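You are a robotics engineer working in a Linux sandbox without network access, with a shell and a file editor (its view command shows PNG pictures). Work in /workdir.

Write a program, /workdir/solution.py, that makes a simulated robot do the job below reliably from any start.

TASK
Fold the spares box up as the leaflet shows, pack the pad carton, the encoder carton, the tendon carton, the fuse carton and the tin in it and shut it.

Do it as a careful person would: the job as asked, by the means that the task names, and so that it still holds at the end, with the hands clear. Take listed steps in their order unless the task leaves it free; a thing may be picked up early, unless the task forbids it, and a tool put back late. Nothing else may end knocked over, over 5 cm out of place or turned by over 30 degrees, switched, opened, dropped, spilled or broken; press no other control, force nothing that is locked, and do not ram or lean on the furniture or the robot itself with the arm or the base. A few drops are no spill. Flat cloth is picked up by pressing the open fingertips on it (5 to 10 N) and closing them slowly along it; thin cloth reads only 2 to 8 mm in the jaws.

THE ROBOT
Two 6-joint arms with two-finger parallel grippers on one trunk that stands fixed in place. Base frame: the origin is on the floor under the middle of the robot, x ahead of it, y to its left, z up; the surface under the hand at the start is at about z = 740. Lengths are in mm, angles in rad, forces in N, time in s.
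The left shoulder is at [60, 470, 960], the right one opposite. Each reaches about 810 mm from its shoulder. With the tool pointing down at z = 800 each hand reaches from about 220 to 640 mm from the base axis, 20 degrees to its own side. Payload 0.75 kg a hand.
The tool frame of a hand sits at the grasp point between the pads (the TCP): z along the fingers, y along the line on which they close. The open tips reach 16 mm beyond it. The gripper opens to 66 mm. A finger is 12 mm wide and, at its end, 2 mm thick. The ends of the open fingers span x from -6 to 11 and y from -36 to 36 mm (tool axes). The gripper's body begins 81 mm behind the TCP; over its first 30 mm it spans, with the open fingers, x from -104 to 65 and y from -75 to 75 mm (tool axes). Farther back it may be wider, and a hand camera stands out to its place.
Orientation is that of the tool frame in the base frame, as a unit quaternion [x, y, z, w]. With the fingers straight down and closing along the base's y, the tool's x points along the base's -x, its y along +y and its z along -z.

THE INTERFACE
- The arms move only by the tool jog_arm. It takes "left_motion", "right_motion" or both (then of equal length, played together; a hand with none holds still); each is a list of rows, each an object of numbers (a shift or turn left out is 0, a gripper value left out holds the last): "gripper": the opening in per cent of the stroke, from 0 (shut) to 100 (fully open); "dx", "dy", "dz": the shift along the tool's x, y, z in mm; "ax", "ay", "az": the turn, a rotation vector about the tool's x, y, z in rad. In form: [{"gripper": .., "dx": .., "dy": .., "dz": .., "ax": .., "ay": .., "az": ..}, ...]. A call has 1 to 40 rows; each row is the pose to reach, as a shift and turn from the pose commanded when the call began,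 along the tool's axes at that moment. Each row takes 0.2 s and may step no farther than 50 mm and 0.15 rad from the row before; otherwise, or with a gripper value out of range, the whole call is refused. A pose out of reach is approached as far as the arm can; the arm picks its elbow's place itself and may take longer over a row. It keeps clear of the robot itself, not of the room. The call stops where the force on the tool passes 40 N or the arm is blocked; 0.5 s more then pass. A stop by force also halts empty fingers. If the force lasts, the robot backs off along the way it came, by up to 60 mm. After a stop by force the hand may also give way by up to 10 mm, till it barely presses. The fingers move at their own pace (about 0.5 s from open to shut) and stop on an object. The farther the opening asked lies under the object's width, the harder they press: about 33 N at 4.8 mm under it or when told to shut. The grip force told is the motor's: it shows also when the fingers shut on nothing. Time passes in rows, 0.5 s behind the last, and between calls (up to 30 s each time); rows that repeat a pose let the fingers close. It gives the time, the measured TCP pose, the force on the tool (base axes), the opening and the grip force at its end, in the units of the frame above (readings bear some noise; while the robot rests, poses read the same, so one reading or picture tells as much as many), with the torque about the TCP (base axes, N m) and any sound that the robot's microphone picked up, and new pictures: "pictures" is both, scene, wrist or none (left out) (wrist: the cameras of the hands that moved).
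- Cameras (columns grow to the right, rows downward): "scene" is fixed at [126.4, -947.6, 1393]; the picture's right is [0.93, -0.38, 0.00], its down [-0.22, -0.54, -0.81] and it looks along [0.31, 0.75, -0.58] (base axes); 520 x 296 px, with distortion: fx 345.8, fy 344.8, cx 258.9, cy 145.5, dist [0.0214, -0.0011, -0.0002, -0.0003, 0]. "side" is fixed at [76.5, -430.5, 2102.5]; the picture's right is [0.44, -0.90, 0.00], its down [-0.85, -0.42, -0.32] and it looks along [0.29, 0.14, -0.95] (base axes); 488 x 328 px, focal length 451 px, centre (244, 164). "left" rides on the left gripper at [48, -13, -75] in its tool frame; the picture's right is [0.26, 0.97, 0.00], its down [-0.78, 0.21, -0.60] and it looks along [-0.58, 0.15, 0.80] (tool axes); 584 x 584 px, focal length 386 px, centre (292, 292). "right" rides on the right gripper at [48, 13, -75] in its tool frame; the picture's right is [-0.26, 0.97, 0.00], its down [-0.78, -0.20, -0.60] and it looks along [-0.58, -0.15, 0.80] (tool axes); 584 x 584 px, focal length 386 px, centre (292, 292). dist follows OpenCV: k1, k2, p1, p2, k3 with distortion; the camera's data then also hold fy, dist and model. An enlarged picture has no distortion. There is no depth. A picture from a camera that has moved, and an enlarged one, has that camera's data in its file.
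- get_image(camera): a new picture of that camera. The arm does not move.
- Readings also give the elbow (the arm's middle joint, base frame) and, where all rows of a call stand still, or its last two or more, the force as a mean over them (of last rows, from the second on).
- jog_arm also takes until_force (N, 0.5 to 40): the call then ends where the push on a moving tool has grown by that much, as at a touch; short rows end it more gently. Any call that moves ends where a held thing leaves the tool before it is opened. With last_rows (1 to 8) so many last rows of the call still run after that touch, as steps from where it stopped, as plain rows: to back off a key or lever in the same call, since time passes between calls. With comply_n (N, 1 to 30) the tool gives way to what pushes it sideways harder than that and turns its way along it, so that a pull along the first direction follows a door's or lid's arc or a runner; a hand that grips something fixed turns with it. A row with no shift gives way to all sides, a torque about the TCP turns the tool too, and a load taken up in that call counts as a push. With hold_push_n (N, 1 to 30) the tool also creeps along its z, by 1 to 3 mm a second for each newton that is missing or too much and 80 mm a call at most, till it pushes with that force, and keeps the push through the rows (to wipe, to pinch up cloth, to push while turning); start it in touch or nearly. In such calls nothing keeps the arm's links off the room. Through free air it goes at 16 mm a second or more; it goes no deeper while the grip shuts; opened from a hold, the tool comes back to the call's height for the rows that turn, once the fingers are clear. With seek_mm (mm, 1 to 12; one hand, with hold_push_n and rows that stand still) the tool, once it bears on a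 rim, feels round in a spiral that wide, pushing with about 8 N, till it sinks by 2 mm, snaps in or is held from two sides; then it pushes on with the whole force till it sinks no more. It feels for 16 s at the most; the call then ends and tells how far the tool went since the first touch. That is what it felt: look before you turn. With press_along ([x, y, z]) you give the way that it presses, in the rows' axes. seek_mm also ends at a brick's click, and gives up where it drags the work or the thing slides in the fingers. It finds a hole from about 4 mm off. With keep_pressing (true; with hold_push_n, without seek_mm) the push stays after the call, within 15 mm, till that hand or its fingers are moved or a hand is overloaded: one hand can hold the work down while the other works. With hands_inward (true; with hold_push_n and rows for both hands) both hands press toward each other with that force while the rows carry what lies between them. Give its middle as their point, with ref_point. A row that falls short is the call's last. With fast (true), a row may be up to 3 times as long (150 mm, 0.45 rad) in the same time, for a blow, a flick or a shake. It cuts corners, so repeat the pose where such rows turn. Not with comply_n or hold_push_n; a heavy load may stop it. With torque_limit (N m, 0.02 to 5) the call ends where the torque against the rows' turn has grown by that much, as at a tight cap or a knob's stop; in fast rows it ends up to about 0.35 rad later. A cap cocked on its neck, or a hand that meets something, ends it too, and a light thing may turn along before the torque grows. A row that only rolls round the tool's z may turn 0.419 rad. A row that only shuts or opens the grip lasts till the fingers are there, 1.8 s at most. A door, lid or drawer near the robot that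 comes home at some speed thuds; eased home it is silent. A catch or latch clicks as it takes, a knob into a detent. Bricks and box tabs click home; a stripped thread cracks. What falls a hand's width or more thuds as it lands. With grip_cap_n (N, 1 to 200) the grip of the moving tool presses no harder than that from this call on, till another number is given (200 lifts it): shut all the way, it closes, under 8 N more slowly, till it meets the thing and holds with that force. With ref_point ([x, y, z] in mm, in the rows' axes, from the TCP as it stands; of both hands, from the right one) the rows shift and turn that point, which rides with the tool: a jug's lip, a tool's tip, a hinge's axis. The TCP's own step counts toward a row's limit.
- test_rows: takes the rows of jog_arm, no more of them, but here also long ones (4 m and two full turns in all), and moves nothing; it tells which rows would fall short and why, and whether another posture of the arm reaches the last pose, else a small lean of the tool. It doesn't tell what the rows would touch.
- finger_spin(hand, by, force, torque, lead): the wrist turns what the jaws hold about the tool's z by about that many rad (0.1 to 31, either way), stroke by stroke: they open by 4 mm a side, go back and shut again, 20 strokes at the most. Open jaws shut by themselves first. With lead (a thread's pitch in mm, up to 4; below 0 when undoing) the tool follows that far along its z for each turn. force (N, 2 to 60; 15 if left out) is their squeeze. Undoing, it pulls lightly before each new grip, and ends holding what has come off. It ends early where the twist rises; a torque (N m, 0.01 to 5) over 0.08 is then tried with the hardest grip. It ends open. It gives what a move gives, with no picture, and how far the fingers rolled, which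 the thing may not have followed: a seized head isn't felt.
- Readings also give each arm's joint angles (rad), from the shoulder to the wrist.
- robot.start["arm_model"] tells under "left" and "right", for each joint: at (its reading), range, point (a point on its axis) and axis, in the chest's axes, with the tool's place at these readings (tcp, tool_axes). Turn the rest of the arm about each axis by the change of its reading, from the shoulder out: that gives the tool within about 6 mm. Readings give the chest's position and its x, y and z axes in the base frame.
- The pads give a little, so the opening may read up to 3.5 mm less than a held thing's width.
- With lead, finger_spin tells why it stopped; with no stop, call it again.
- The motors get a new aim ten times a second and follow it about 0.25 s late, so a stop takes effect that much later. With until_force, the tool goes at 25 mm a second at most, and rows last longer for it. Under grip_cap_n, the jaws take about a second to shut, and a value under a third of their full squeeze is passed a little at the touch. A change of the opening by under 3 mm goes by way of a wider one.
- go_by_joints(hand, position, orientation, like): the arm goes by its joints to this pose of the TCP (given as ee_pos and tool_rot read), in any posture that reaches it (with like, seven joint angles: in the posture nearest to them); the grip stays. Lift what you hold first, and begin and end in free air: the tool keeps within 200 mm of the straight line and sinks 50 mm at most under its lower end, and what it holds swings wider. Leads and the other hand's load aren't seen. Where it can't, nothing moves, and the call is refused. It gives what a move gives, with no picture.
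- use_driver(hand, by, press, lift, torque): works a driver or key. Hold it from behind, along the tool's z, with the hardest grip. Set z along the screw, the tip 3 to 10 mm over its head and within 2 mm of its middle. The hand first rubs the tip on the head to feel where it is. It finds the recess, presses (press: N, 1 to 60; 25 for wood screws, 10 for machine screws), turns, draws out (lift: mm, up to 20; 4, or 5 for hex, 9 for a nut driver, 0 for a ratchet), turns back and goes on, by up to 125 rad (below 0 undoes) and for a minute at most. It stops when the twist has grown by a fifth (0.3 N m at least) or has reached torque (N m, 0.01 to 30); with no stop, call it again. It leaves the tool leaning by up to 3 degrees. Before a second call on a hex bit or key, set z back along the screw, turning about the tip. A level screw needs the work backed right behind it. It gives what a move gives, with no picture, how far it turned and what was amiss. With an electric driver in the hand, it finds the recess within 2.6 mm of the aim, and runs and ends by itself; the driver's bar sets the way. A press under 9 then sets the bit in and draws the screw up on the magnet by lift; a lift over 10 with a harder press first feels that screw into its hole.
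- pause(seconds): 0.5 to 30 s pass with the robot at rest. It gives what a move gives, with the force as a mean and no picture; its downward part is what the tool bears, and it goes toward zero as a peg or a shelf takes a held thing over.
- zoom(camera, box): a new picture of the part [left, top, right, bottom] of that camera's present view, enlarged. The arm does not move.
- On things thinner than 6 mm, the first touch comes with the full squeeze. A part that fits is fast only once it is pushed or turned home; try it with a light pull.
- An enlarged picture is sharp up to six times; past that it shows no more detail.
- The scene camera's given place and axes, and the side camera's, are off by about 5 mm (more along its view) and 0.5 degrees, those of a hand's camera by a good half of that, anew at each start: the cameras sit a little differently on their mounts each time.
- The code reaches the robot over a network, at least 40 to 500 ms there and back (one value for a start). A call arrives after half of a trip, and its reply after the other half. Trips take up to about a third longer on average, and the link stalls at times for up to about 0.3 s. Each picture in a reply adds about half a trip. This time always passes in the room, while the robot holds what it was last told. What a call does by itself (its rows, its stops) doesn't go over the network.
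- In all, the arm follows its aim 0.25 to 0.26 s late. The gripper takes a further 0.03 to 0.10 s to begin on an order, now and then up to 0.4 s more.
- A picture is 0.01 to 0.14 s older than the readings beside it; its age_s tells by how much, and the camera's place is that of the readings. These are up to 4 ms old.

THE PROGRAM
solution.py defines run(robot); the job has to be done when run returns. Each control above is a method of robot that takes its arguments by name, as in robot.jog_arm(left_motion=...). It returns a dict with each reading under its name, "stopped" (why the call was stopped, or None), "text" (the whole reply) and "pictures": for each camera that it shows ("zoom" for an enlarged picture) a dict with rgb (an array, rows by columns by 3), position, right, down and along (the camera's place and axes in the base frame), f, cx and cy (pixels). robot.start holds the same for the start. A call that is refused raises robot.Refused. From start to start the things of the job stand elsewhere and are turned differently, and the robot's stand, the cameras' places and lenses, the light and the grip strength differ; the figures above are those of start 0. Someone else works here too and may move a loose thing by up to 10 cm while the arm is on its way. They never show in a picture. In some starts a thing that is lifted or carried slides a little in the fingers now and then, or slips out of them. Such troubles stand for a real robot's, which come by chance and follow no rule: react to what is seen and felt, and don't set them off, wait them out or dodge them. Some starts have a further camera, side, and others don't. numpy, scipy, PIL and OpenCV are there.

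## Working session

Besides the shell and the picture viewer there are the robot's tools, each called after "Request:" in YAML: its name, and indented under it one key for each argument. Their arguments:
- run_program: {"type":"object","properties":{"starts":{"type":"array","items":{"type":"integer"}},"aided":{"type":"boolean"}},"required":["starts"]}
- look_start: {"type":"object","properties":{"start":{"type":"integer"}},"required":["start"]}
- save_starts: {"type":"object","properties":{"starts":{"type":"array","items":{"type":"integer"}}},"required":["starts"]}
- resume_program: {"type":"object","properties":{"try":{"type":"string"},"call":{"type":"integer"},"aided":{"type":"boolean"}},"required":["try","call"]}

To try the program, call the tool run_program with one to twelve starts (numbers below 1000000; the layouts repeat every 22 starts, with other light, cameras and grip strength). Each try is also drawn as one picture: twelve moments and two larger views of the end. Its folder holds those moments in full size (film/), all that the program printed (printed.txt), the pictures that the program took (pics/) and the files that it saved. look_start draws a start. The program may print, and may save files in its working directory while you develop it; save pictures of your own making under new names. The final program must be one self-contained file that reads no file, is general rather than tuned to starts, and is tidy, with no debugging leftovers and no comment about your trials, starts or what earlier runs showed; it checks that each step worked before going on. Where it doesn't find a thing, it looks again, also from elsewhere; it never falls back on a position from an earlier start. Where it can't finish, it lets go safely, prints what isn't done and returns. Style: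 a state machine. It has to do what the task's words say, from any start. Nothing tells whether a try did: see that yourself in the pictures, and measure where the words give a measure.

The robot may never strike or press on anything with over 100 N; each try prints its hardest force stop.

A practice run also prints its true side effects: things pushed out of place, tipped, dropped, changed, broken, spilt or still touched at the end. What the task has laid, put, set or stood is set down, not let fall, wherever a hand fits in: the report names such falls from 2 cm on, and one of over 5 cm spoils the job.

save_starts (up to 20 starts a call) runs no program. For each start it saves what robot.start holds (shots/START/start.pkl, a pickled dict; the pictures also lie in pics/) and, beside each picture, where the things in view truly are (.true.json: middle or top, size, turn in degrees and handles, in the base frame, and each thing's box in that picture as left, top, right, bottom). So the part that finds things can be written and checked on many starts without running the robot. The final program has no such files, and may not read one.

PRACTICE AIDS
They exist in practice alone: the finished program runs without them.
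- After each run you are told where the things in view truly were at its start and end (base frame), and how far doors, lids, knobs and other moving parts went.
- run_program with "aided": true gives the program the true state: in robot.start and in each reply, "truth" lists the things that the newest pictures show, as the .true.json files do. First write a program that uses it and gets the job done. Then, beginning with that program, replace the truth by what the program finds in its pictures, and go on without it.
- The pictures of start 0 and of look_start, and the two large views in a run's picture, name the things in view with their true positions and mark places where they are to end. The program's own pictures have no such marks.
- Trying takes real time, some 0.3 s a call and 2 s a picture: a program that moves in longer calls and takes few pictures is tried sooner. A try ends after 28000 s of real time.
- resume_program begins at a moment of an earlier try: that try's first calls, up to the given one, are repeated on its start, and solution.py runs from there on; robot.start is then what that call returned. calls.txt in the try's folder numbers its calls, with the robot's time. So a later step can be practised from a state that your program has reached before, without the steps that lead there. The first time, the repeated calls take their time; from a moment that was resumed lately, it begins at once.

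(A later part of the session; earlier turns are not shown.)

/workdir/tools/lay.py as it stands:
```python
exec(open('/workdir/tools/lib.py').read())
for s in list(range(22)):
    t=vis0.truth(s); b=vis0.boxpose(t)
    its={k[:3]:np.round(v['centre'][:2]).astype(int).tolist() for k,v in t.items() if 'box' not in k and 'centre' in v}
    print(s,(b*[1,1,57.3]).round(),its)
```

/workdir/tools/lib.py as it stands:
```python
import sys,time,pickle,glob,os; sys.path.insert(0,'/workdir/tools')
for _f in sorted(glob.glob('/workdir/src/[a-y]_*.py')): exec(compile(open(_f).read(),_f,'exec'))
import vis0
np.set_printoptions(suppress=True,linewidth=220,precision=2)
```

```bash
cd /workdir && cat src/z_dev.py ex/lib1.py ex/p6.py ex/p7.py b build.py; cat tools/mos.py
```

```text
# ---------------------------------------------------------------- DEV ONLY
import pickle, base64, zlib, traceback, time as _time
np.set_printoptions(suppress=True, linewidth=200, precision=1)

def say(*a):
    with open('say.txt', 'a') as f: print(*a, file=f)

class Spy:
    def __init__(s, robot, n0=0):
        s._r = robot; s.start = robot.start; s.Refused = robot.Refused; s.n = n0; s.log = []; s.truth = {}; s.rig = None
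        s.note(robot.start)
    def note(s, r):
        s.fresh = {t['name'].replace('spares box ', ''): t for t in r.get('truth') or []}
        s.truth.update(s.fresh)
    def __getattr__(s, name):
        f = getattr(s._r, name)
        def g(**kw):
            r = f(**kw); s.n += 1; s.note(r)
            st = {a.name: dict(goal=a.goal.copy(), zero=a.zero.copy(), told=a.told, drive=a.drive.copy(), bias=a.bias.copy()) for a in (s.rig.left, s.rig.right)} if s.rig else None
            s.log.append((s.n, name, {k: (len(v) if k.endswith('motion') else v) for k, v in kw.items()}, r, st, s.rig.world.x.copy() if s.rig else None))
            if r.get('stopped'): say('  STOP', s.n, r['stopped'])
            return r
        return g

def freeze(rig):
    import copy
    d = {k: v for k, v in rig.__dict__.items() if k not in ('robot', 'reply', 'left', 'right', 'world')}
    return copy.deepcopy(dict(n=rig.robot.n, own=d, left=rig.left.__dict__, right=rig.right.__dict__, world=rig.world.__dict__, start=rig.robot.start0))

def snap(rig, label):
    pickle.dump(freeze(rig), open(f'snap_{rig.robot.n:03d}_{label}.pkl', 'wb')); say(f'== snap {rig.robot.n} {label} t={rig.reply.get("time_s")}')

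def make(robot, cls):
    st = pickle.loads(zlib.decompress(base64.b64decode(SNAP))) if SNAP else None
    spy = Spy(robot, st['n'] if st else 0)
    if st:
        now = spy.start; spy.start = st['start']
    spy.start0 = {k: v for k, v in spy.start.items() if k not in ('truth', 'text')}
    spy.start0['pictures'] = {k: dict(p, rgb=np.zeros_like(p['rgb'])) for k, p in spy.start['pictures'].items()}
    rig = cls(spy); spy.rig = rig
    if st:
        rig.__dict__.update(st['own']); rig.left.__dict__.update(st['left']); rig.right.__dict__.update(st['right']); rig.world.__dict__.update(st['world'])
        rig.reply = now
        for a in (rig.left, rig.right): a.read(now)
    return rig

def truebox(rig):
    b = rig.robot.truth['spares box']; return vec(b['centre'][0], b['centre'][1], wrap(np.radians(b['yaw'] + 180)))

def angles(rig, look=True):
    if look: rig.call('get_image', camera='scene')
    f = rig.robot.fresh; b = f.get('spares box', {})
    return ' '.join(f"{k}={t['now']}" for k, t in f.items() if 'now' in t and abs(t['now']) > 0.5) + f" | box {b.get('centre')} {b.get('yaw')} tilt {b.get('tilt')}"

def where(rig, arm):
    B = np.linalg.inv(rig.world.box); p = B @ arm.pose; a = B @ arm.aimed
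    return f"{rig.robot.n} {arm.name[0]} at {p[:3, 3]} aim {a[:3, 3]} rot {np.degrees(rotvec(p[:3, :3] @ a[:3, :3].T))} w={arm.width} F={rig.reply.get(arm.name + '_contact_force')}"

def run(robot):
    rig = make(robot, globals().get('Job', Rig))
    try: experiment(rig)
    except Exception: say(traceback.format_exc()); print(traceback.format_exc()[-600:])
    finally:
        snap(rig, 'end')
        pickle.dump(rig.robot.log, open('log.pkl', 'wb'))

def finger(B, point, along, across, opening, side=1):
    """hand pose such that the finger on the `side` of `across` has its tip (inner edge) at point; box frame"""
    h = hand_pose(vec(*point), along, across)
    return B @ shifted(h, -h[:3, 1] * side * opening / 2)

def pick(arm, T, near=None):
    """T or T rolled by 180"""
    c = [(t, arm.ik(t)) for t in (T, T @ turn(Z, np.pi))]
    c = [(t, q) for t, q in c if q is not None]
    return min(c, key=lambda c: abs(c[1][5]))[0]

def zoom(g, arm, point, k=4):
    """zoom of the hand camera about a base-frame point"""
    v = View(g.robot.start['pictures'][arm.name], None); a0 = Arm(g.robot.start, arm.name)
    m = g.world.x[World.MOUNT[arm.name]]
    v.frame = arm.pose @ np.linalg.inv(a0.pose) @ v.given @ pose(m[:3], rot(m[3:]))
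    h = 292 / k; x, y = np.clip(v.project(point), h, 584 - h)
    g.call('zoom', camera=arm.name, box=[float(x - h), float(y - h), float(x + h), float(y + h)])

def begin(g):
    st=g.robot.start; L,R,w=g.left,g.right,g.world
    vs=[View(st['pictures']['scene']),View(st['pictures']['right'],R),View(st['pictures']['left'],L)]
    w.x[:3],sc=find_blank(vs)
    for v in vs: g.observe([v])
    g.travel({L:g.rest(L)}); g.calibrate(R,7); g.fly(R,g.rest(R)); g.calibrate(L,6); g.fly(L,g.rest(L))
    say((w.x[:3]-truebox(g))*[1,1,57],np.degrees(L.zero),np.degrees(R.zero)); snap(g,'cal')

def look(g,arm,tag=''):
    s=where(g,arm); v=g.view(arm); say(tag,s,'\n     ',angles(g,False)); return v

def crease(g,name,station):
    """frame on the table under the crease: y = way out, z up"""
    _,point,way,_=PANELS[name]; along=np.cross(way,Z)
    return g.world.box@pose(point*(1,1,0)+np.abs(along)*station,np.column_stack([along,way,Z]))

def hand(C,y,z,lean,roll,finger=0.0):
    """lean>0: body leans inward (-y); finger: the point given is this far inward of the middle"""
    h=hand_pose((0,y,z),vec(0,sind(lean),-cosd(lean)),Y)
    return C@shifted(h,h[:3,1]*finger)@turn(Z,roll)

def pinchlift(g,arm,name,W,station,roll,top=24,pen=7,cap=10,a=12,close=10,t0=-3,slow=1,phi=0):
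    C=crease(g,name,station); W=W*cosd(phi); op=min(66,W+3+a); a=op-W-3
    H=lambda t,z,o: hand(C,-a,z,t,roll,o/2)
    g.fly(arm,arm.solve(H(0,75,op)),op); g.world.loosen(3); m=g.observe([g.view(arm)]); C=crease(g,name,station)
    g.move(arm,[H(t0,12,op)]); g.settle(arm,1.3,2)
    g.move(arm,[H(t0,2.5-pen,op)],speed=25); s=f'z={arm.pose[2,3]-740:.1f} y={(np.linalg.inv(C)@arm.pose)[1,3]-op/2+a:.1f}'
    g.follow(arm,[(H(t0,2.5-pen,op-4),op-close)]*3); s+=f' w={arm.width-op:.1f}'
    g.follow(arm,[(H(t0,2.5-pen,op-6),0)]*2,grip_cap_n=cap); s+=f' {arm.width-op:.1f}'
    g.follow(arm,[(H(t,2.5-pen,op-8),0) for t in np.interp(np.arange(0,10.01,1/slow),range(11),(t0,-2,-1,0,2,5,9,14,19,top,top))]); s+=f' {arm.width-op:.1f}'
    g.follow(arm,[(H(top,4,arm.width),arm.width+4),(H(top,20,arm.width),op),(H(top/2,50,op),op),(H(0,70,op),op)],grip_cap_n=200)
    v=g.view(arm); g.world.loosen(6); g.world.expect(name,8,6); g.observe([v]); say(name,s,'est %.1f'%g.world.angles[name],angles(g,False)); return g.world.angles[name]

def raise_(g,arm,name,W,station,roll,phi,lean=-5):
    C=crease(g,name,station); h=W*sind(phi)-1; edge=W*cosd(phi)
    steps=[]
    for f in np.r_[phi,np.arange(phi+2,50,4),55,65,80,90]:
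        w=h/np.tan(np.radians(min(f,89.9)))+2.5; zt=W*sind(f)-h+2; yb=W*cosd(f)
        steps.append((hand(C,yb,zt-1.5,lean*(1-f/90),roll,-w/2),w if f<80 else 0))
    g.move(arm,[hand(C,edge+5,40,lean,roll,-33),hand(C,edge+5,2.5,lean,roll,-33)],opening=66); g.settle(arm,1.5,2); say(where(g,arm))
    g.follow(arm,steps[:1]*2+steps[1:]+steps[-1:]); look(g,arm,'raised')

def overfold(g,arm,name,station,roll,angle,r=15):
    C=crease(g,name,station)
    H=lambda a: hand(C,r*cosd(a),1.25+r*sind(a)-2,a-90,roll)
    g.move(arm,[H(90)],opening=16,speed=60,free=False); g.grip(arm,0); look(g,arm,'deep')
    g.move(arm,[H(a) for a in np.linspace(90,angle,5)],free=False,spin=0.4); look(g,arm,'over')
    g.move(arm,[H(92)],free=False); g.grip(arm,30)
    g.move(arm,[shifted(H(90),Z*70)]); return look(g,arm,'free')

def drag(g,arm,target):
    w=g.world; G=pose((target[0],target[1],TABLE),rot(Z*target[2])); loc=hand_pose((0,0,2.5),-Z,-X)
    H=w.box@loc; T=G@loc
    g.fly(arm,arm.solve(shifted(H,Z*70)),66); g.move(arm,[shifted(H,Z*8)]); g.move(arm,[shifted(H,-Z*4)],speed=25)
    grip=np.linalg.inv(w.box)@arm.pose; T=G@grip; down=Z*(H[2,3]-4-T[2,3]); off=np.zeros(3)
    for k in range(3):
        g.move(arm,[shifted(T,down+off)],speed=60,free=False); miss=(T-arm.pose)[:3,3]*(1,1,0); say('drag',miss,where(g,arm))
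        if np.linalg.norm(miss)<4: break
        off+=miss
    now=arm.pose; b=now@np.linalg.inv(grip); w.x[:3]=b[0,3],b[1,3],np.arctan2(b[1,0],b[0,0]); w.loosen(5)
    g.move(arm,[shifted(now,-Z*2),shifted(now,Z*70)],speed=80,free=False); g.observe([look(g,arm,'dragged')]); say(w.x[:3])
def experiment(g):
    L,R,w=g.left,g.right,g.world
    drag(g,R,(400,-135,0)); snap(g,"dragged")
    n=('side',-1)
    v=pinchlift(g,R,n,51.1,0,0); w.loosen(8); w.expect(n,10,5); g.observe([v]); say(w.x[:3],w.angles[n]); snap(g,'lift')
    raise_(g,R,n,51.1,0,0,w.angles[n]); snap(g,'raised')
    overfold(g,R,n,0,0,112)
def experiment(g):
    L,R,w=g.left,g.right,g.world
    begin(g); drag(g,R,(405,-135,0)); snap(g,"dragged")
    k=int(abs(g.robot.start['right_ee_pos'][0]))%3
    for i,(n,W,st,roll,a) in enumerate(((('side',-1),51.1,0,0,12),(('side',1),51.1,0,np.pi,12),('inner',49.1,0,0,10),(('wing',-1),43.8,-235,0,12),(('wing',1),43.8,-235,np.pi,12),('flap',43,0,np.pi,12))):
        var=[dict(close=10,cap=10),dict(close=10,cap=14,pen=9),dict(close=10,cap=8,slow=2)][(i+k)%3]; say(var)
        phi=0
        for t in range(2):
            try: phi=pinchlift(g,R,n,W,st,roll,a=a,phi=phi,**var)
            except Trouble as e: say(e); g.move(R,[shifted(R.pose,Z*70)],opening=66,grip_cap_n=200); break
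            if phi>9: break
        snap(g,'lift')
#!/bin/bash
# ./b ex/p.py [run call]
cd /workdir; cat ex/lib1.py $1 > /tmp/ex.py
if [ -n "$2" ]; then ./build.py /tmp/ex.py $(ls runs/$2*/snap_$(printf %03d $3)_*.pkl | head -1); else ./build.py /tmp/ex.py; fi
#!/usr/bin/env python3
"""build.py [experiment.py [snapshot.pkl]] -> solution.py"""
import sys,glob,base64,zlib
s=''.join(open(f).read().rstrip('\n')+'\n\n\n' for f in sorted(glob.glob('/workdir/src/[a-y]_*.py')))
if len(sys.argv)>1:
    s+=open('/workdir/src/z_dev.py').read()+open(sys.argv[1]).read()
    s+='\nSNAP = '+(repr(base64.b64encode(zlib.compress(open(sys.argv[2],'rb').read()))) if len(sys.argv)>2 else 'None')+'\n'
open('/workdir/solution.py','w').write(s.rstrip('\n')+'\n'); compile(s,'s','exec'); print(len(s.splitlines()),'lines')
import sys,glob,cv2,numpy as np
# mos.py run pattern [cols] [width] [first] [last] [crop x0 y0 x1 y1]
run=glob.glob(f'/workdir/runs/{sys.argv[1]}*')[0]; fs=sorted(glob.glob(f'{run}/{sys.argv[2]}'))
a=[int(x) for x in sys.argv[3:]]+[None]*9; cols=a[0] or 3; W=a[1] or 450; fs=fs[a[2]:a[3]]
ims=[]
for f in fs:
    im=cv2.imread(f)
    if a[4] is not None: im=im[a[5]:a[7],a[4]:a[6]]
    im=cv2.resize(im,(W,int(W*im.shape[0]/im.shape[1])),interpolation=cv2.INTER_AREA if im.shape[1]>W else cv2.INTER_CUBIC); cv2.putText(im,f.split('/')[-1][:-4],(3,14),0,0.45,(0,255,255),1); ims.append(im)
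H=max(i.shape[0] for i in ims); ims=[np.pad(i,((0,H-i.shape[0]),(0,0),(0,0))) for i in ims]
while len(ims)%cols: ims.append(ims[0]*0)
cv2.imwrite('/workdir/out/a.png',np.vstack([np.hstack(ims[i:i+cols]) for i in range(0,len(ims),cols)]))
```

```bash
cd /workdir && ls start0/pics out pics tools runs; python3 tools/lay.py
```

```text
out:
a.png
b.png
cal.pkl
mosaic.png
scenes.png
sides.png

pics:

runs:
003_start0
004_start1
005_start1
006_start11
006_start4
007_start4
008_start19
008_start4
009_start4
010_start4
011_start4
012_start4
013_start4
014_start19
015_start19
016_start19
017_start19
018_start14
019_start14
020_start1
020_start14
020_start19

start0/pics:
000_left.json
000_left.png
000_right.json
000_right.png
000_scene.json
000_scene.png
000_side.json
000_side.png

tools:
cal.py
cal2.py
fake.py
geo.py
id.py
kin.py
lag.py
lay.py
lean.py
lib.py
m2.py
maps.py
mos.py
plot.py
rect.py
stiff.py
stiff2.py
summ.py
t1.py
tipchk.py
tips.py
tv.py
vis0.py
0 [ 360. -265.   28.] {'pad': [457, 20], 'enc': [557, -66], 'ten': [582, 55], 'fus': [351, 91], 'tin': [485, -106]}
1 [ 414. -131.  -13.] {'pad': [397, 126], 'enc': [493, 282], 'ten': [570, 101], 'fus': [304, 121], 'tin': [586, 221]}
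2 [ 433. -151.   -4.] {'pad': [326, 60], 'enc': [505, 153], 'ten': [325, 253], 'fus': [578, 156], 'tin': [371, 163]}
3 [423. -46.  -5.] {'pad': [346, 125], 'enc': [336, 265], 'ten': [499, 131], 'fus': [623, 122], 'tin': [435, 266]}
4 [492. -37.   7.] {'pad': [297, 30], 'enc': [364, 302], 'ten': [441, 218], 'fus': [581, 275], 'tin': [582, 161]}
5 [ 371. -184.   -2.] {'pad': [295, 175], 'enc': [600, 189], 'ten': [464, 200], 'fus': [532, 72], 'tin': [321, -14]}
6 [298. -95.  -1.] {'pad': [347, 42], 'enc': [342, 181], 'ten': [472, 109], 'fus': [510, 32], 'tin': [556, 110]}
7 [396. -54. -34.] {'pad': [369, 223], 'enc': [613, 313], 'ten': [595, 81], 'fus': [371, 324], 'tin': [273, 168]}
8 [ 391. -302.   -5.] {'pad': [405, 126], 'enc': [332, -40], 'ten': [459, -50], 'fus': [598, 90], 'tin': [597, -19]}
9 [463. -95.  32.] {'pad': [331, 226], 'enc': [486, 315], 'ten': [711, 259], 'fus': [324, 130], 'tin': [412, 277]}
10 [ 396. -192.   -4.] {'pad': [521, 144], 'enc': [545, 33], 'ten': [413, 146], 'fus': [420, 72], 'tin': [311, 68]}
11 [ 474. -125.    4.] {'pad': [642, 170], 'enc': [318, 96], 'ten': [449, 133], 'fus': [557, 153], 'tin': [341, -12]}
12 [ 316. -248.   13.] {'pad': [461, -43], 'enc': [548, -48], 'ten': [556, 137], 'fus': [345, 54], 'tin': [639, 80]}
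13 [ 285. -163.  -33.] {'pad': [392, 73], 'enc': [519, 187], 'ten': [626, 91], 'fus': [287, 175], 'tin': [489, -14]}
14 [ 352. -164.    4.] {'pad': [352, 107], 'enc': [333, 206], 'ten': [562, 183], 'fus': [433, 133], 'tin': [636, 120]}
15 [ 412. -226.   29.] {'pad': [287, 0], 'enc': [380, 30], 'ten': [416, 139], 'fus': [547, 55], 'tin': [607, -98]}
16 [404. -60. -28.] {'pad': [316, 250], 'enc': [524, 183], 'ten': [423, 242], 'fus': [689, 152], 'tin': [523, 282]}
17 [454. -50. -15.] {'pad': [388, 205], 'enc': [493, 217], 'ten': [521, 286], 'fus': [578, 198], 'tin': [651, 190]}
18 [ 440. -136.  -23.] {'pad': [453, 40], 'enc': [539, 115], 'ten': [578, 31], 'fus': [299, 157], 'tin': [660, 116]}
19 [ 444. -112.   11.] {'pad': [274, 191], 'enc': [431, 142], 'ten': [523, 132], 'fus': [433, 221], 'tin': [617, 96]}
20 [ 465. -214.   10.] {'pad': [328, 23], 'enc': [360, 120], 'ten': [510, 48], 'fus': [593, 119], 'tin': [566, -1]}
21 [420. -54. -30.] {'pad': [509, 250], 'enc': [423, 240], 'ten': [493, 115], 'fus': [317, 209], 'tin': [648, 145]}
```

View /workdir/start0/pics/000_scene.png

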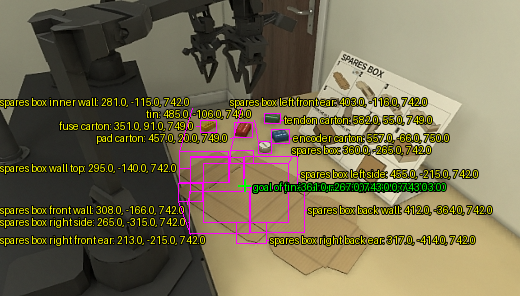

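```bash
cd /workdir && cat runs/020_start14/say.txt; ls runs/020_start14 runs/020_start14/pics runs/020_start14/film; cat shots/14/pics/000_scene.true.json | head -c 5000
```

```text
[4.6 2.4 0.5] [-1.7  0.   0.5  3.6 -0.6 -1.6] [-0.7 -0.2 -0.2  2.5 -0.6  0. ]
== snap 31 cal t=68.8
drag [ 0.2 -4.4 -0. ] 35 r at [52.  28.6  3.3] aim [51.9 24.1 -1.5] rot [ 0.4 -0.1  0.1] w=65.4 F=[-10.0, -9.4, 10.6]
drag [ 0.6 -2.2 -0. ] 36 r at [51.4 26.3  3.3] aim [51.7 19.7 -1.5] rot [ 0.8 -0.5 -0.1] w=66.1 F=[8.4, 11.1, 0.2]
dragged 37 r at [ 0.1  2.9 72.7] aim [ 1.3  1.5 73.3] rot [0.2 0.1 0.2] w=66.2 F=[1.8, 1.3, -7.8] 
       | box [398.0, -134.0, 741.0] 179.0 tilt 0
[ 403.3 -131.9   -0. ]
== snap 38 dragged t=None
{'close': 10, 'cap': 14, 'pen': 9}
  STOP 44 stopped in row 2 (right hand): the force on the tool passed its limit at 40 N (the readings are from after the stop); the commanded pose is now the measured one
stopped in row 2 (right hand): the force on the tool passed its limit at 40 N (the readings are from after the stop); the commanded pose is now the measured one
== snap 46 lift t=87.9
{'close': 10, 'cap': 8, 'slow': 2}
('side', 1) z=2.8 y=-0.1 w=-9.8 -18.7 -66.0 est 8.0  | box [371.0, -136.0, 741.0] -177.0 tilt 0
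('side', 1) z=2.8 y=0.6 w=-10.2 -21.8 -65.6 est 8.0  | box [344.0, -136.0, 742.0] -175.0 tilt 0
== snap 67 lift t=None
{'close': 10, 'cap': 10}
the right hand can't reach [405.  36. 815.]
== snap 68 lift t=118.8
{'close': 10, 'cap': 14, 'pen': 9}
  STOP 74 stopped in row 4 (right hand): the force on the tool passed its limit at 49 N (the readings are from after the stop); the commanded pose is now the measured one
stopped in row 4 (right hand): the force on the tool passed its limit at 49 N (the readings are from after the stop); the commanded pose is now the measured one
== snap 76 lift t=129.2
{'close': 10, 'cap': 8, 'slow': 2}
the right hand can't reach [ 464. -364.  744.]
== snap 86 lift t=143.9
{'close': 10, 'cap': 10}
flap z=3.3 y=-0.1 w=-7.8 -8.1 -11.6 est 7.8 lid flap=9.9 | box [350.0, -130.0, 742.0] -174.0 tilt 0
flap z=3.2 y=0.6 w=-7.7 -7.6 -11.3 est 7.9 lid flap=16.6 right lid wing=0.8 | box [351.0, -127.0, 742.0] -174.0 tilt 0
== snap 106 lift t=None
== snap 106 end t=None
runs/020_start14:
calls.txt
film
film.png
log.pkl
pics
printed.txt
say.txt
snap_031_cal.pkl
snap_038_dragged.pkl
snap_046_lift.pkl
snap_067_lift.pkl
snap_068_lift.pkl
snap_076_lift.pkl
snap_086_lift.pkl
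snap_106_end.pkl
snap_106_lift.pkl
solution.py

runs/020_start14/film:
00_0s.png
01_11s.png
02_35s.png
03_49s.png
04_63s.png
05_79s.png
06_90s.png
07_109s.png
08_122s.png
09_137s.png
10_160s.png
11_169s.png

runs/020_start14/pics:
000_left.json
000_left.png
000_right.json
000_right.png
000_scene.json
000_scene.png
000_side.json
000_side.png
006_right.json
006_right.png
009_right.json
009_right.png
011_right.json
011_right.png
014_right.json
014_right.png
016_right.json
016_right.png
019_right.json
019_right.png
021_right.json
021_right.png
026_left.json
026_left.png
029_left.json
029_left.png
031_left.json
031_left.png
034_left.json
034_left.png
036_left.json
036_left.png
039_left.json
039_left.png
050_right.json
050_right.png
052_right.json
052_right.png
062_right.json
062_right.png
073_right.json
073_right.png
075_right.json
075_right.png
085_right.json
085_right.png
089_right.json
089_right.png
098_right.json
098_right.png
110_right.json
110_right.png
119_right.json
119_right.png
121_right.json
121_right.png
131_right.json
131_right.png
{"time_s": 0.0, "things": [{"name": "spares box", "centre": [352.0, -164.0, 741.0], "size": [163.0, 173.0, 3.0], "yaw": -176.0, "tilt": 0, "foot_top_z": [740.0, 743.0], "box": [220, 150, 294, 204]}, {"name": "pad carton", "centre": [352.0, 107.0, 749.0], "size": [62.0, 40.0, 19.0], "yaw": 105.0, "tilt": 0, "foot_top_z": [740.0, 759.0], "box": [211, 123, 227, 137]}, {"name": "spares box inside", "top": [352.0, -166.0, 743.0], "size": [136.0, 136.0], "yaw": -176.0}, {"name": "encoder carton", "centre": [333.0, 206.0, 750.0], "size": [48.0, 42.0, 20.0], "yaw": 29.0, "tilt": 0, "foot_top_z": [740.0, 760.0]}, {"name": "tendon carton", "centre": [562.0, 183.0, 749.0], "size": [55.0, 36.0, 18.0], "yaw": -138.0, "tilt": 0, "foot_top_z": [740.0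, 758.0], "box": [248, 100, 260, 110]}, {"name": "fuse carton", "centre": [433.0, 133.0, 749.0], "size": [50.0, 28.0, 18.0], "yaw": 119.0, "tilt": 0, "foot_top_z": [740.0, 758.0], "box": [225, 115, 240, 125]}, {"name": "tin", "centre": [636.0, 120.0, 749.0], "size": [43.0, 43.0, 18.0], "yaw": 178.0, "tilt": 0, "foot_top_z": [740.0, 758.0], "box": [272, 102, 283, 111]}, {"name": "spares box right side", "centre": [245.0, -172.0, 741.0], "moves": "turns", "axis": [-0.08, 1.0, 0.0], "pivot": [271.0, -170.0, 741.0], "now": -0.0, "shut_open": [90.0, 0.0], "box": [214, 171, 251, 212]}, {"name": "spares box front wall", "centre": [343.0, -52.0, 741.0], "moves": "turns", "axis": [1.0, 0.08, 0.0], "pivot": [345.0, -77.0, 741.0], "now": -0.0, "shut_open": [90.0, 0.0], "box": [214, 143, 260, 170]}, {"name": "spares box right front ear", "centre": [237.0, -60.0, 741.0], "handles": [[239.0, -37.0, 741.0]], "moves": "turns", "axis": [1.0, 0.08, 0.0], "pivot": [238.0, -89.0, 741.0], "now": -0.0, "shut_open": [90.0, 0.0], "box": [214, 166, 219, 173]}, {"name": "spares box wall top", "centre": [341.0, -23.0, 741.0], "moves": "turns", "axis": [1.0, 0.08, 0.0], "pivot": [341.0, -27.0, 741.0], "now": -0.0, "shut_open": [90.0, 0.0], "box": [213, 142, 250, 160]}, {"name": "spares box back wall", "centre": [361.0, -276.0, 741.0], "moves": "turns", "axis": [-1.0, -0.08, 0.0], "pivot": [359.0, -250.0, 741.0], "now": -0.0, "shut_open": [90.0, 0.0], "box": [252, 178, 307, 215]}, {"name": "spares box left side", "centre": [459.0, -155.0, 741.0], "moves": "turns", "axis": [0.08, -1.0, 0.0], "pivot": [433.0, -157.0, 741.0], "now": -0.0, "shut_open": [90.0, 0.0], "box": [261, 145, 306, 178]}, {"name": "spares box inner wall", "centre": [339.0, 5.0, 741.0], "handles": [[337.0, 22.0, 741.0]], "moves": "turns",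 "axis": [1.0, 0.08, 0.0], "pivot": [341.0, -20.0, 741.0], "now": -0.0, "shut_open": [90.0, 0.0], "box": [213, 136, 249, 159]}, {"name": "spares box right back ear", "centre": [254.0, -284.0, 741.0], "handles": [[260.0, -305.0, 741.0]], "moves": "turns", "axis": [-1.0, -0.08, 0.0], "pivot": [251.0, -255.0, 741.0], "now": 0.0, "shut_open": [90.0, 0.0], "box": [237, 204, 263, 223]}, {"name": "spares box left front ear", "centre": [450.0, -43.0, 741.0], "handles": [[438.0, -21.0, 741.0]], "moves": "turns", "axis": [1.0, 0.08, 0.0], "pivot": [453.0, -72.0, 741.0], "now": -0.0, "shut_open": [90.0, 0.0], "box": [252, 138, 272, 150]}]}
```

```bash
cd /workdir && python3 - <<'E'
import json,glob,numpy as np
seen={}
for f in glob.glob('shots/*/pics/*.true.json'):
    th=json.load(open(f))['things']
    b=[t for t in th if t['name']=='spares box']
    if not b: continue
    b=b[0]; y=np.radians(b['yaw']+180); R=np.array([[np.cos(y),np.sin(y)],[-np.sin(y),np.cos(y)]])
    for t in th:
        if 'moves' in t:
            seen.setdefault(t['name'],[]).append((R@(np.array(t['centre'][:2])-b['centre'][:2]),[R@(np.array(h[:2])-b['centre'][:2]) for h in t.get('handles',[])],t['shut_open'],[k for k in t if k not in ('name','centre','handles','moves','axis','pivot','now','shut_open','box')]))
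for k,v in seen.items(): print(k,len(v),np.round(np.mean([a[0] for a in v],0)),np.round(np.mean([a[1] for a in v],0)) if v[0][1] else '',v[0][2],v[0][3])
E
ls runs/003_start0/pics runs/004_start1/pics | head -60; cat runs/020_start14/printed.txt
```

```text
spares box inner wall 100 [  1. 170.] [[  1. 187.]] [90.0, 0.0] []
spares box right side 104 [-107.    0.]  [90.0, 0.0] []
spares box wall top 100 [  0. 141.]  [90.0, 0.0] []
spares box right back ear 88 [-107. -112.] [[-103. -133.]] [90.0, 0.0] []
spares box front wall 100 [  0. 112.]  [90.0, 0.0] []
spares box right front ear 100 [-107.  113.] [[-102.  136.]] [90.0, 0.0] []
spares box back wall 104 [  -0. -112.]  [90.0, 0.0] []
spares box right lid wing 28 [ -97. -223.] [[-112. -234.]] [90.0, 0.0] []
spares box left front ear 80 [107. 112.] [[ 97. 135.]] [90.0, 0.0] []
spares box left side 84 [107.  -0.]  [90.0, 0.0] []
spares box left back ear 36 [ 107. -112.] [[  97. -134.]] [90.0, 0.0] []
spares box lid 12 [   1. -219.]  [90.0, 0.0] []
runs/003_start0/pics:
000_left.json
000_left.png
000_right.json
000_right.png
000_scene.json
000_scene.png
000_side.json
000_side.png
001_zoom.json
001_zoom.png
002_zoom.json
002_zoom.png
003_zoom.json
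003_zoom.png
004_zoom.json
004_zoom.png
005_zoom.json
005_zoom.png
006_zoom.json
006_zoom.png
007_zoom.json
007_zoom.png
008_zoom.json
008_zoom.png
009_zoom.json
009_zoom.png
010_zoom.json
010_zoom.png
011_zoom.json
011_zoom.png
012_zoom.json
012_zoom.png
013_zoom.json
013_zoom.png
014_zoom.json
014_zoom.png

runs/004_start1/pics:
000_left.json
000_left.png
000_right.json
000_right.png
000_scene.json
000_scene.png
000_side.json
000_side.png
003_right.json
003_right.png
004_right.json
004_right.png
006_right.json
006_right.png
007_right.json
007_right.png
008_right.json
008_right.png
009_right.json
009_right.png
011_right.json
```

View /workdir/runs/020_start14/film.png

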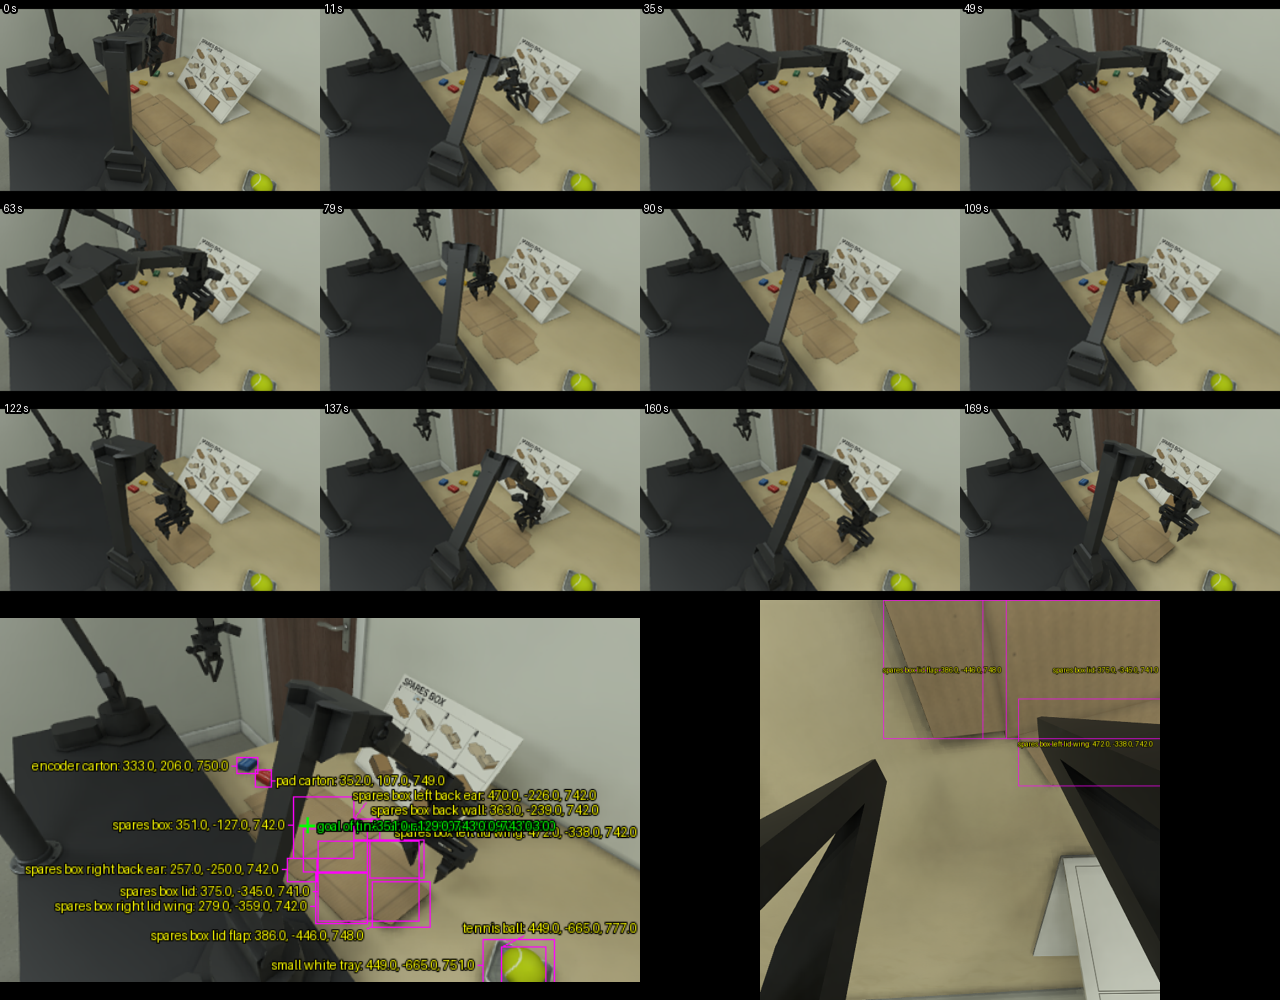

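```bash
cd /workdir && python3 tools/mos.py 003 'pics/*zoom.png' 4 380 0 8
```

```text
(no output)
```

View /workdir/out/a.png

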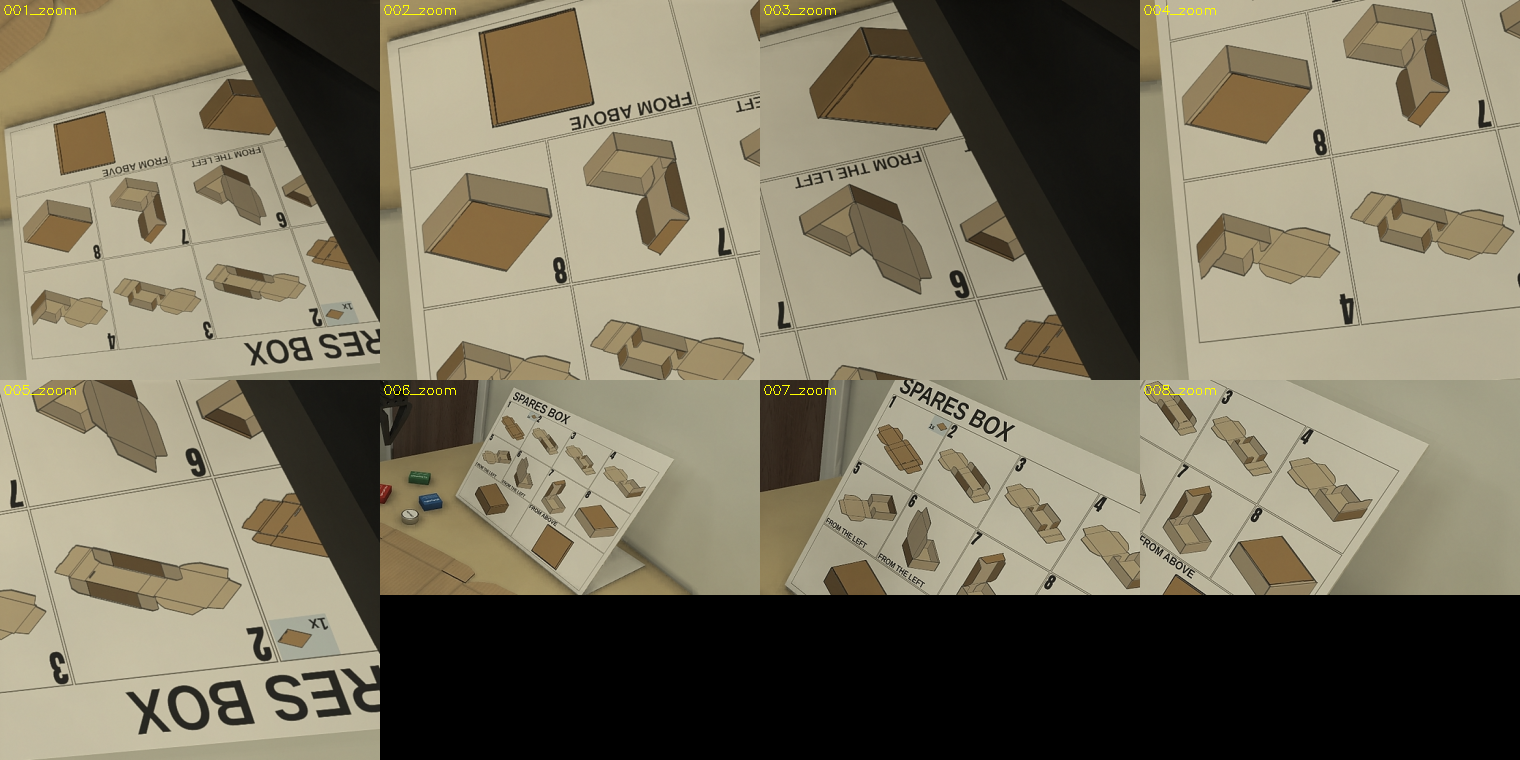

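```bash
cd /workdir && cat tools/stiff2.py tools/lib.py tools/fake.py; python3 tools/stiff2.py | tail -30; python3 - <<'E'
import pickle,sys
sys.path.insert(0,'/workdir/tools')
l=pickle.load(open('/workdir/runs/020_start14/log.pkl','rb'))
print(l[34][3]['text'])
E
```

```text
exec(open('/workdir/tools/lib.py').read())
run=glob.glob(f'runs/{sys.argv[1]}*')[0]; s=int(run.split('start')[1]); h=sys.argv[2]
st=pickle.load(open(f'shots/{s}/start.pkl','rb')); log=pickle.load(open(f'{run}/log.pkl','rb'))
A=Arm(st,h)
for n,name,kw,r,S,x in log:
    if name!='jog_arm' or h+'_motion' not in kw: continue
    A.read(r); qc=A.ik(S[h]['told']@TIP,margin=-1)
    tip,ax,pt=A.chain(A.motors); F=np.array(r[h+'_contact_force']); M=np.array(r[h+'_ft_torque'])
    tau=np.cross(ax,(A.tcp[:3,3]-pt)/1000)@F+ax@M
    A.zero=S[h]['zero']; p=A.pose[:3,3]; a=A.fk(S[h]['goal'])[:3,3]; A.zero=np.zeros(6)
    print(n,(p-Z*740).round(1),(a-p).round(1),'e',((qc+A.sag(A.motors)-A.motors)*1e3).round(0),'tau',tau.round(2),F)
print(np.cross(ax,(tip[:3,3]-pt)/1000))
import sys,time,pickle,glob,os; sys.path.insert(0,'/workdir/tools')
for _f in sorted(glob.glob('/workdir/src/[a-y]_*.py')): exec(compile(open(_f).read(),_f,'exec'))
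import vis0
np.set_printoptions(suppress=True,linewidth=220,precision=2)
exec(open('/workdir/tools/lib.py').read())
class Fake:
    class Refused(Exception): pass
    def __init__(s,n): s.start=pickle.load(open(f'/workdir/shots/{n}/start.pkl','rb'))
time_s: 76.9
left_ee_pos: [333.0, 405.1, 979.6]
left_tool_rot: [0.01, 1.0, 0.029, 0.005]
left_contact_force: [6.7, -1.8, -0.2]
left_ft_torque: [-0.13, -0.08, 0.02]
left_grip_width: 66.3
left_grasp_force: 0.1
left_joint angles: [0.274, -0.215, 0.0, 2.079, -0.061, 1.285, 0.272]
left_elbow: [52.8, 471.0, 1268.0]
right_ee_pos: [403.7, -129.1, 756.8]
right_tool_rot: [0.721, -0.693, 0.014, 0.002]
right_contact_force: [-10.0, -9.4, 10.6]
right_ft_torque: [0.05, -0.4, -0.02]
right_grip_width: 65.4
right_grasp_force: 0.1
right_joint angles: [0.792, 0.747, 0.0, 1.482, -0.035, 0.918, -0.796]
right_elbow: [232.9, -293.6, 1142.8]
right joints allow a turn about the tool's z of: [3.84, -2.269]
chest position: [-0.3, 0.1, 960.1]
chest axes: [[1.0, 0.0, 0.0002], [0.0, 1.0, 0.0], [-0.0002, 0.0, 1.0]]Traceback (most recent call last):
  File "/workdir/tools/stiff2.py", line 2, in <module>
    run=glob.glob(f'runs/{sys.argv[1]}*')[0]; s=int(run.split('start')[1]); h=sys.argv[2]
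                          ~~~~~~~~^^^
IndexError: list index out of range
```

```bash
cd /workdir && python3 tools/stiff2.py 020_start14 right | tail -52
```

```text
51 [ 505.  -129.9   13.5] [-0.5 -1.2 -3.3] e [ 5. 11.  2. -1. -9.  2.] tau [-0.37  1.77  4.75 -0.03  3.71  0.02] [-15.4 -12.6   3.2]
52 [ 504.5 -130.5    2.8] [ 0.1 -0.6 -9.1] e [  4.  31.  -4.  -1. -13. -17.] tau [-0.14 -3.41  3.06 -0.11  4.44  0.18] [-19.1 -14.6  14. ]
53 [ 506.1 -130.5    3. ] [-3.5 -0.5 -9.1] e [ 8. -2.  8.  2. -7. -6.] tau [-0.84 -3.27 -5.96 -0.17 -4.01  0.05] [18.4 12.3 -1.5]
54 [ 505.7 -130.8    3.5] [-4.1 -0.2 -9.6] e [ 9.  5. -3.  3.  4. -1.] tau [-0.56 -1.4  -2.36 -0.03 -1.65  0.06] [ 6.7  4.  -0.5]
55 [ 496.  -130.5    7.2] [ 2.2 -0.5  0.1] e [  2. -15.   1.  -1.  -4.   4.] tau [ 0.06  2.07 -1.29 -0.17 -1.48 -0.05] [ 7.   5.5 -7.3]
56 [ 505.7 -130.4   70. ] [-1.1 -0.6  0. ] e [ -1.  13. -13.   6.  12.  -3.] tau [-0.25  0.98  3.75 -0.08  3.05  0.03] [-12.5 -10.1   1.9]
58 [ 504.5 -130.5   73.3] [-0.1  0.9  1.7] e [  3. -13. -12.   2.   5.   2.] tau [-0.19  2.96  1.57 -0.12 -0.13 -0.03] [-0.5 -0.9 -5.6]
60 [ 506.7 -130.5   16. ] [-2.  -0.3 -5.7] e [  1.  27. -21.   5.   3.   2.] tau [ 0.2  -0.51  2.02 -0.03  2.42 -0.01] [-8.3 -5.9  5. ]
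61 [ 505.1 -131.7   10.9] [-0.5  0.9 -0.6] e [  2.  18. -13.   7.   3.   1.] tau [0.54 2.53 5.13 0.12 3.67 0.01] [-16.4 -11.3   1.9]
62 [ 505.3 -131.9    2.8] [-0.7  1.1 -9. ] e [  4.  33.   0.   6. -20. -13.] tau [-0.61 -6.53  0.3  -0.42  3.6   0.18] [-12.7 -10.7  17.9]
63 [ 508.7 -131.7    2.6] [-6.   0.9 -8.7] e [ 12.  -3.  18.   7. -12.  -6.] tau [-0.56 -4.55 -5.8  -0.25 -3.26  0.04] [15.4 10.5  2.1]
64 [ 505.1 -130.     2.8] [-3.5 -0.7 -8.9] e [ 9.  5.  1.  3. -1. -0.] tau [-0.52 -1.24 -1.52 -0.15 -0.93  0.03] [3.8 1.8 0.5]
65 [ 496.5 -130.7    4.9] [1.7 0.  2.3] e [  5. -15.   4. -11.  -5.  12.] tau [ 0.55  1.68 -2.41 -0.06 -1.89  0.07] [ 9.3  9.1 -7.5]
66 [ 506.5 -130.5   69.2] [-1.8 -0.3  0.8] e [ 0. 11. -3.  8.  4. -3.] tau [0.23 1.72 4.43 0.09 3.37 0.01] [-14.3 -10.4   1. ]
68 [ 507.1 -130.3  137.3] [-0.7 -0.2  1.9] e [  1. -23.  -2.  -0.  -1.   9.] tau [ 0.3   2.4   0.27  0.21 -1.22 -0.01] [ 3.5  3.3 -5.3]
69 [ 305.9 -362.6   76.4] [-1.  -0.  -1.4] e [ 1. -9.  7.  5. -7. -3.] tau [ 0.36  0.23 -2.73  0.15 -1.53  0.01] [ 7.6  4.9 -4.2]
71 [ 302.3 -365.6    9.1] [2.6 2.4 1.3] e [ 11.  14.   4.  -7. -14.  16.] tau [-0.28 -1.48 -1.28 -0.04 -0.12  0.06] [2.  0.  5.2]
72 [ 303.7 -363.    11.5] [ 1.2 -0.2 -1. ] e [ 2. -7. -4.  8. -2. -8.] tau [-0.21  0.96 -1.25  0.04 -0.97  0.09] [ 4.3  1.4 -7.5]
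73 [ 306.  -361.4    9.1] [-1.1 -1.8  1.4] e [ -3.  11. -12.   2.   5.  -2.] tau [ 0.38  0.14  2.35  0.1   0.98 -0.05] [-6.4 -1.6  3.3]
74 [ 305.2 -362.6    5.2] [ -0.3  -0.6 -13.2] e [ -2.  70.  -5.  -6. -55.   5.] tau [ 0.19 -0.61 -0.    0.23  0.12  0.08] [-1.1  0.6  3. ]
76 [ 308.5 -358.4   78.4] [-3.3 -4.3 -3.2] e [ -3.  -4. -12.  -1.   7.  -0.] tau [ 0.16  1.73  0.97  0.05 -0.32 -0.02] [ 0.6  0.8 -7.6]
77 [ 494.4 -362.8   72.3] [-2.  -3.4  2.7] e [ -7.  10. -13.   9.  12. -12.] tau [-0.34  0.92  3.59 -0.17  1.91 -0.04] [-10.4  -3.5   0.6]
79 [ 495.8 -361.5    7.9] [-2.9 -3.2  2.5] e [-4.  8. -6.  4. -1. -6.] tau [0.28 0.25 2.99 0.06 2.14 0.  ] [-8.9 -1.6  4.1]
80 [ 490.8 -364.     9.6] [ 2.  -0.7  0.9] e [ -3. -15.  -0.  -3.   7.   0.] tau [ 0.37  0.6  -3.53  0.26 -2.67  0.07] [11.8  4.  -7.1]
81 [ 495.5 -364.1   13.1] [-2.7 -0.6 -2.7] e [ -4.  -6. -10.   2.   5.  -4.] tau [-0.03  2.52  1.92  0.1   0.2   0.03] [-2.8 -0.7 -5.1]
82 [ 493.1 -364.7    3.6] [-0.3 -0.  -9.6] e [ -2.  36.  -1.   3. -22.  -5.] tau [-0.12 -7.77  0.07 -0.14  2.69  0.1 ] [-12.1  -3.1  23. ]
83 [ 494.8 -364.8    3.7] [-4.   0.1 -9.7] e [  2.   3.   8.   3. -14.   1.] tau [ 0.38 -3.8  -3.75  0.11 -0.77 -0.03] [7.1 2.6 6.6]
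84 [ 494.2 -364.2    4. ] [-4.4 -0.5 -9.9] e [  2.   5.   6.   2. -10.   3.] tau [-0.06 -2.42 -0.87 -0.11  0.3  -0.04] [-0.7 -0.4  6. ]
85 [ 487.3 -363.8    7.3] [-0.6 -0.8 -1.5] e [  2. -13.   7. -26. -10.  25.] tau [-0.11  1.65 -2.06 -0.05 -0.72  0.08] [ 9.1  2.6 -7.6]
86 [ 490.3 -360.6   80.9] [-3.  -3.2 -3.6] e [ -3. -14.  -4.   6.  -2.  -5.] tau [-0.51  3.13  1.64 -0.01  0.14 -0.03] [ 1.5 -1.  -8.1]
87 [ 398.2 -448.3   74.4] [-0.4  1.7  0.6] e [ 3. 10.  7.  3.  2.  8.] tau [ 0.28 -1.54 -1.07 -0.01 -0.18 -0.07] [0.1 0.6 4. ]
89 [ 425.8 -446.6   10.1] [-2.2 -0.2  0.4] e [ -1.  11. -12.  -1.   1.   1.] tau [ 0.13  0.    2.82 -0.12  1.87 -0.06] [-7.8 -0.3  5. ]
90 [ 422.6 -446.8   10.1] [1.  0.  0.4] e [ -1. -14.   4.   2.   4.  -5.] tau [-0.06  0.93 -2.94  0.14 -2.23  0.06] [ 9.4  0.6 -8.5]
91 [ 422.6 -446.7    3.3] [ 0.9  0.  -9.3] e [ -2.  39.  -2.   6. -27. -24.] tau [ 0.1  -8.35  1.74 -0.27  3.71  0.24] [-15.8  -0.1  33.1]
92 [ 423.4 -450.1    3.2] [-0.   5.4 -9.1] e [ 20.  35.  -1.   3. -23. -16.] tau [-1.43 -8.09  1.72 -0.46  3.2   0.32] [-16.1  -3.9  31.1]
93 [ 423.5 -450.4    3.2] [-0.1  6.6 -9. ] e [ 23.  34.  -2.   2. -21. -14.] tau [-1.63 -9.19 -1.54 -0.4   2.03  0.33] [-7.3 -4.  30.8]
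94 [ 428.9 -442.    14.4] [-5.8  1.4 -8.7] e [  8.  27.   1.  -4. -14.   4.] tau [-0.99 -6.33  1.6   0.41  3.12  0.17] [-13.1  -3.4  23.8]
95 [ 421.8 -447.6   71.2] [ 1.8  0.8 -1.2] e [ -2. -13.  -0.   7.   0.  -3.] tau [-0.1   1.63 -0.99 -0.12 -1.48 -0.04] [ 5.7 -0.1 -7.5]
97 [ 432.2 -437.8   74.8] [ 0.8 -2.5  0.2] e [ -3.  14. -18.   3.  11. -10.] tau [-0.08  0.53  2.88  0.11  1.37  0.05] [-8.4 -0.8  0.7]
99 [ 429.8 -440.7   10.6] [ 3.1  0.2 -0.1] e [ -2.  15.  -1.   5.  -7. -10.] tau [ 0.07 -1.51 -0.98 -0.07  0.1  -0.06] [1.2 0.1 4.3]
100 [ 433.9 -440.5   10.3] [-1.1  0.1  0.2] e [ -3.  13. -15.   6.  -1.  -6.] tau [0.32 0.38 2.02 0.17 1.31 0.05] [-5.   0.6  2.4]
101 [ 435.8 -440.9    3.2] [-2.9  0.4 -9.2] e [ -1.  37.  -7.   8. -20. -19.] tau [-0.2  -7.28  2.74 -0.34  3.97  0.22] [-17.6  -1.3  30. ]
102 [ 437.  -443.5    3.3] [-4.3  5.  -9.2] e [ 18.  32.  -2.   5. -20.  -8.] tau [-1.57 -7.77  0.56 -0.6   2.68  0.12] [-12.   -4.7  27.8]
103 [ 437.1 -443.6    3.2] [-4.5  6.1 -9.1] e [ 20.  31.  -2.   6. -18.  -7.] tau [-2.01 -8.11 -0.74 -0.52  2.19  0.2 ] [-8.2 -5.4 27.4]
104 [ 439.7 -437.7   14.5] [-7.4  3.3 -8.9] e [13. 30. -4.  5. -8. -1.] tau [-1.28 -6.94  0.87 -0.    3.02  0.13] [-11.7  -4.3  24.2]
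105 [ 436.2 -442.3   72.2] [-3.3  1.8 -2.2] e [ -0. -14.  -9.  12.   5.  -9.] tau [ 0.2   2.5   0.91  0.03 -0.62 -0.04] [ 1.3  0.5 -8. ]
[[-0.02  0.37  0.  ]
 [-0.15 -0.01 -0.37]
 [-0.41 -0.04 -0.22]
 [-0.02  0.16 -0.01]
 [-0.21 -0.03  0.01]
 [-0.    0.   -0.  ]]
```

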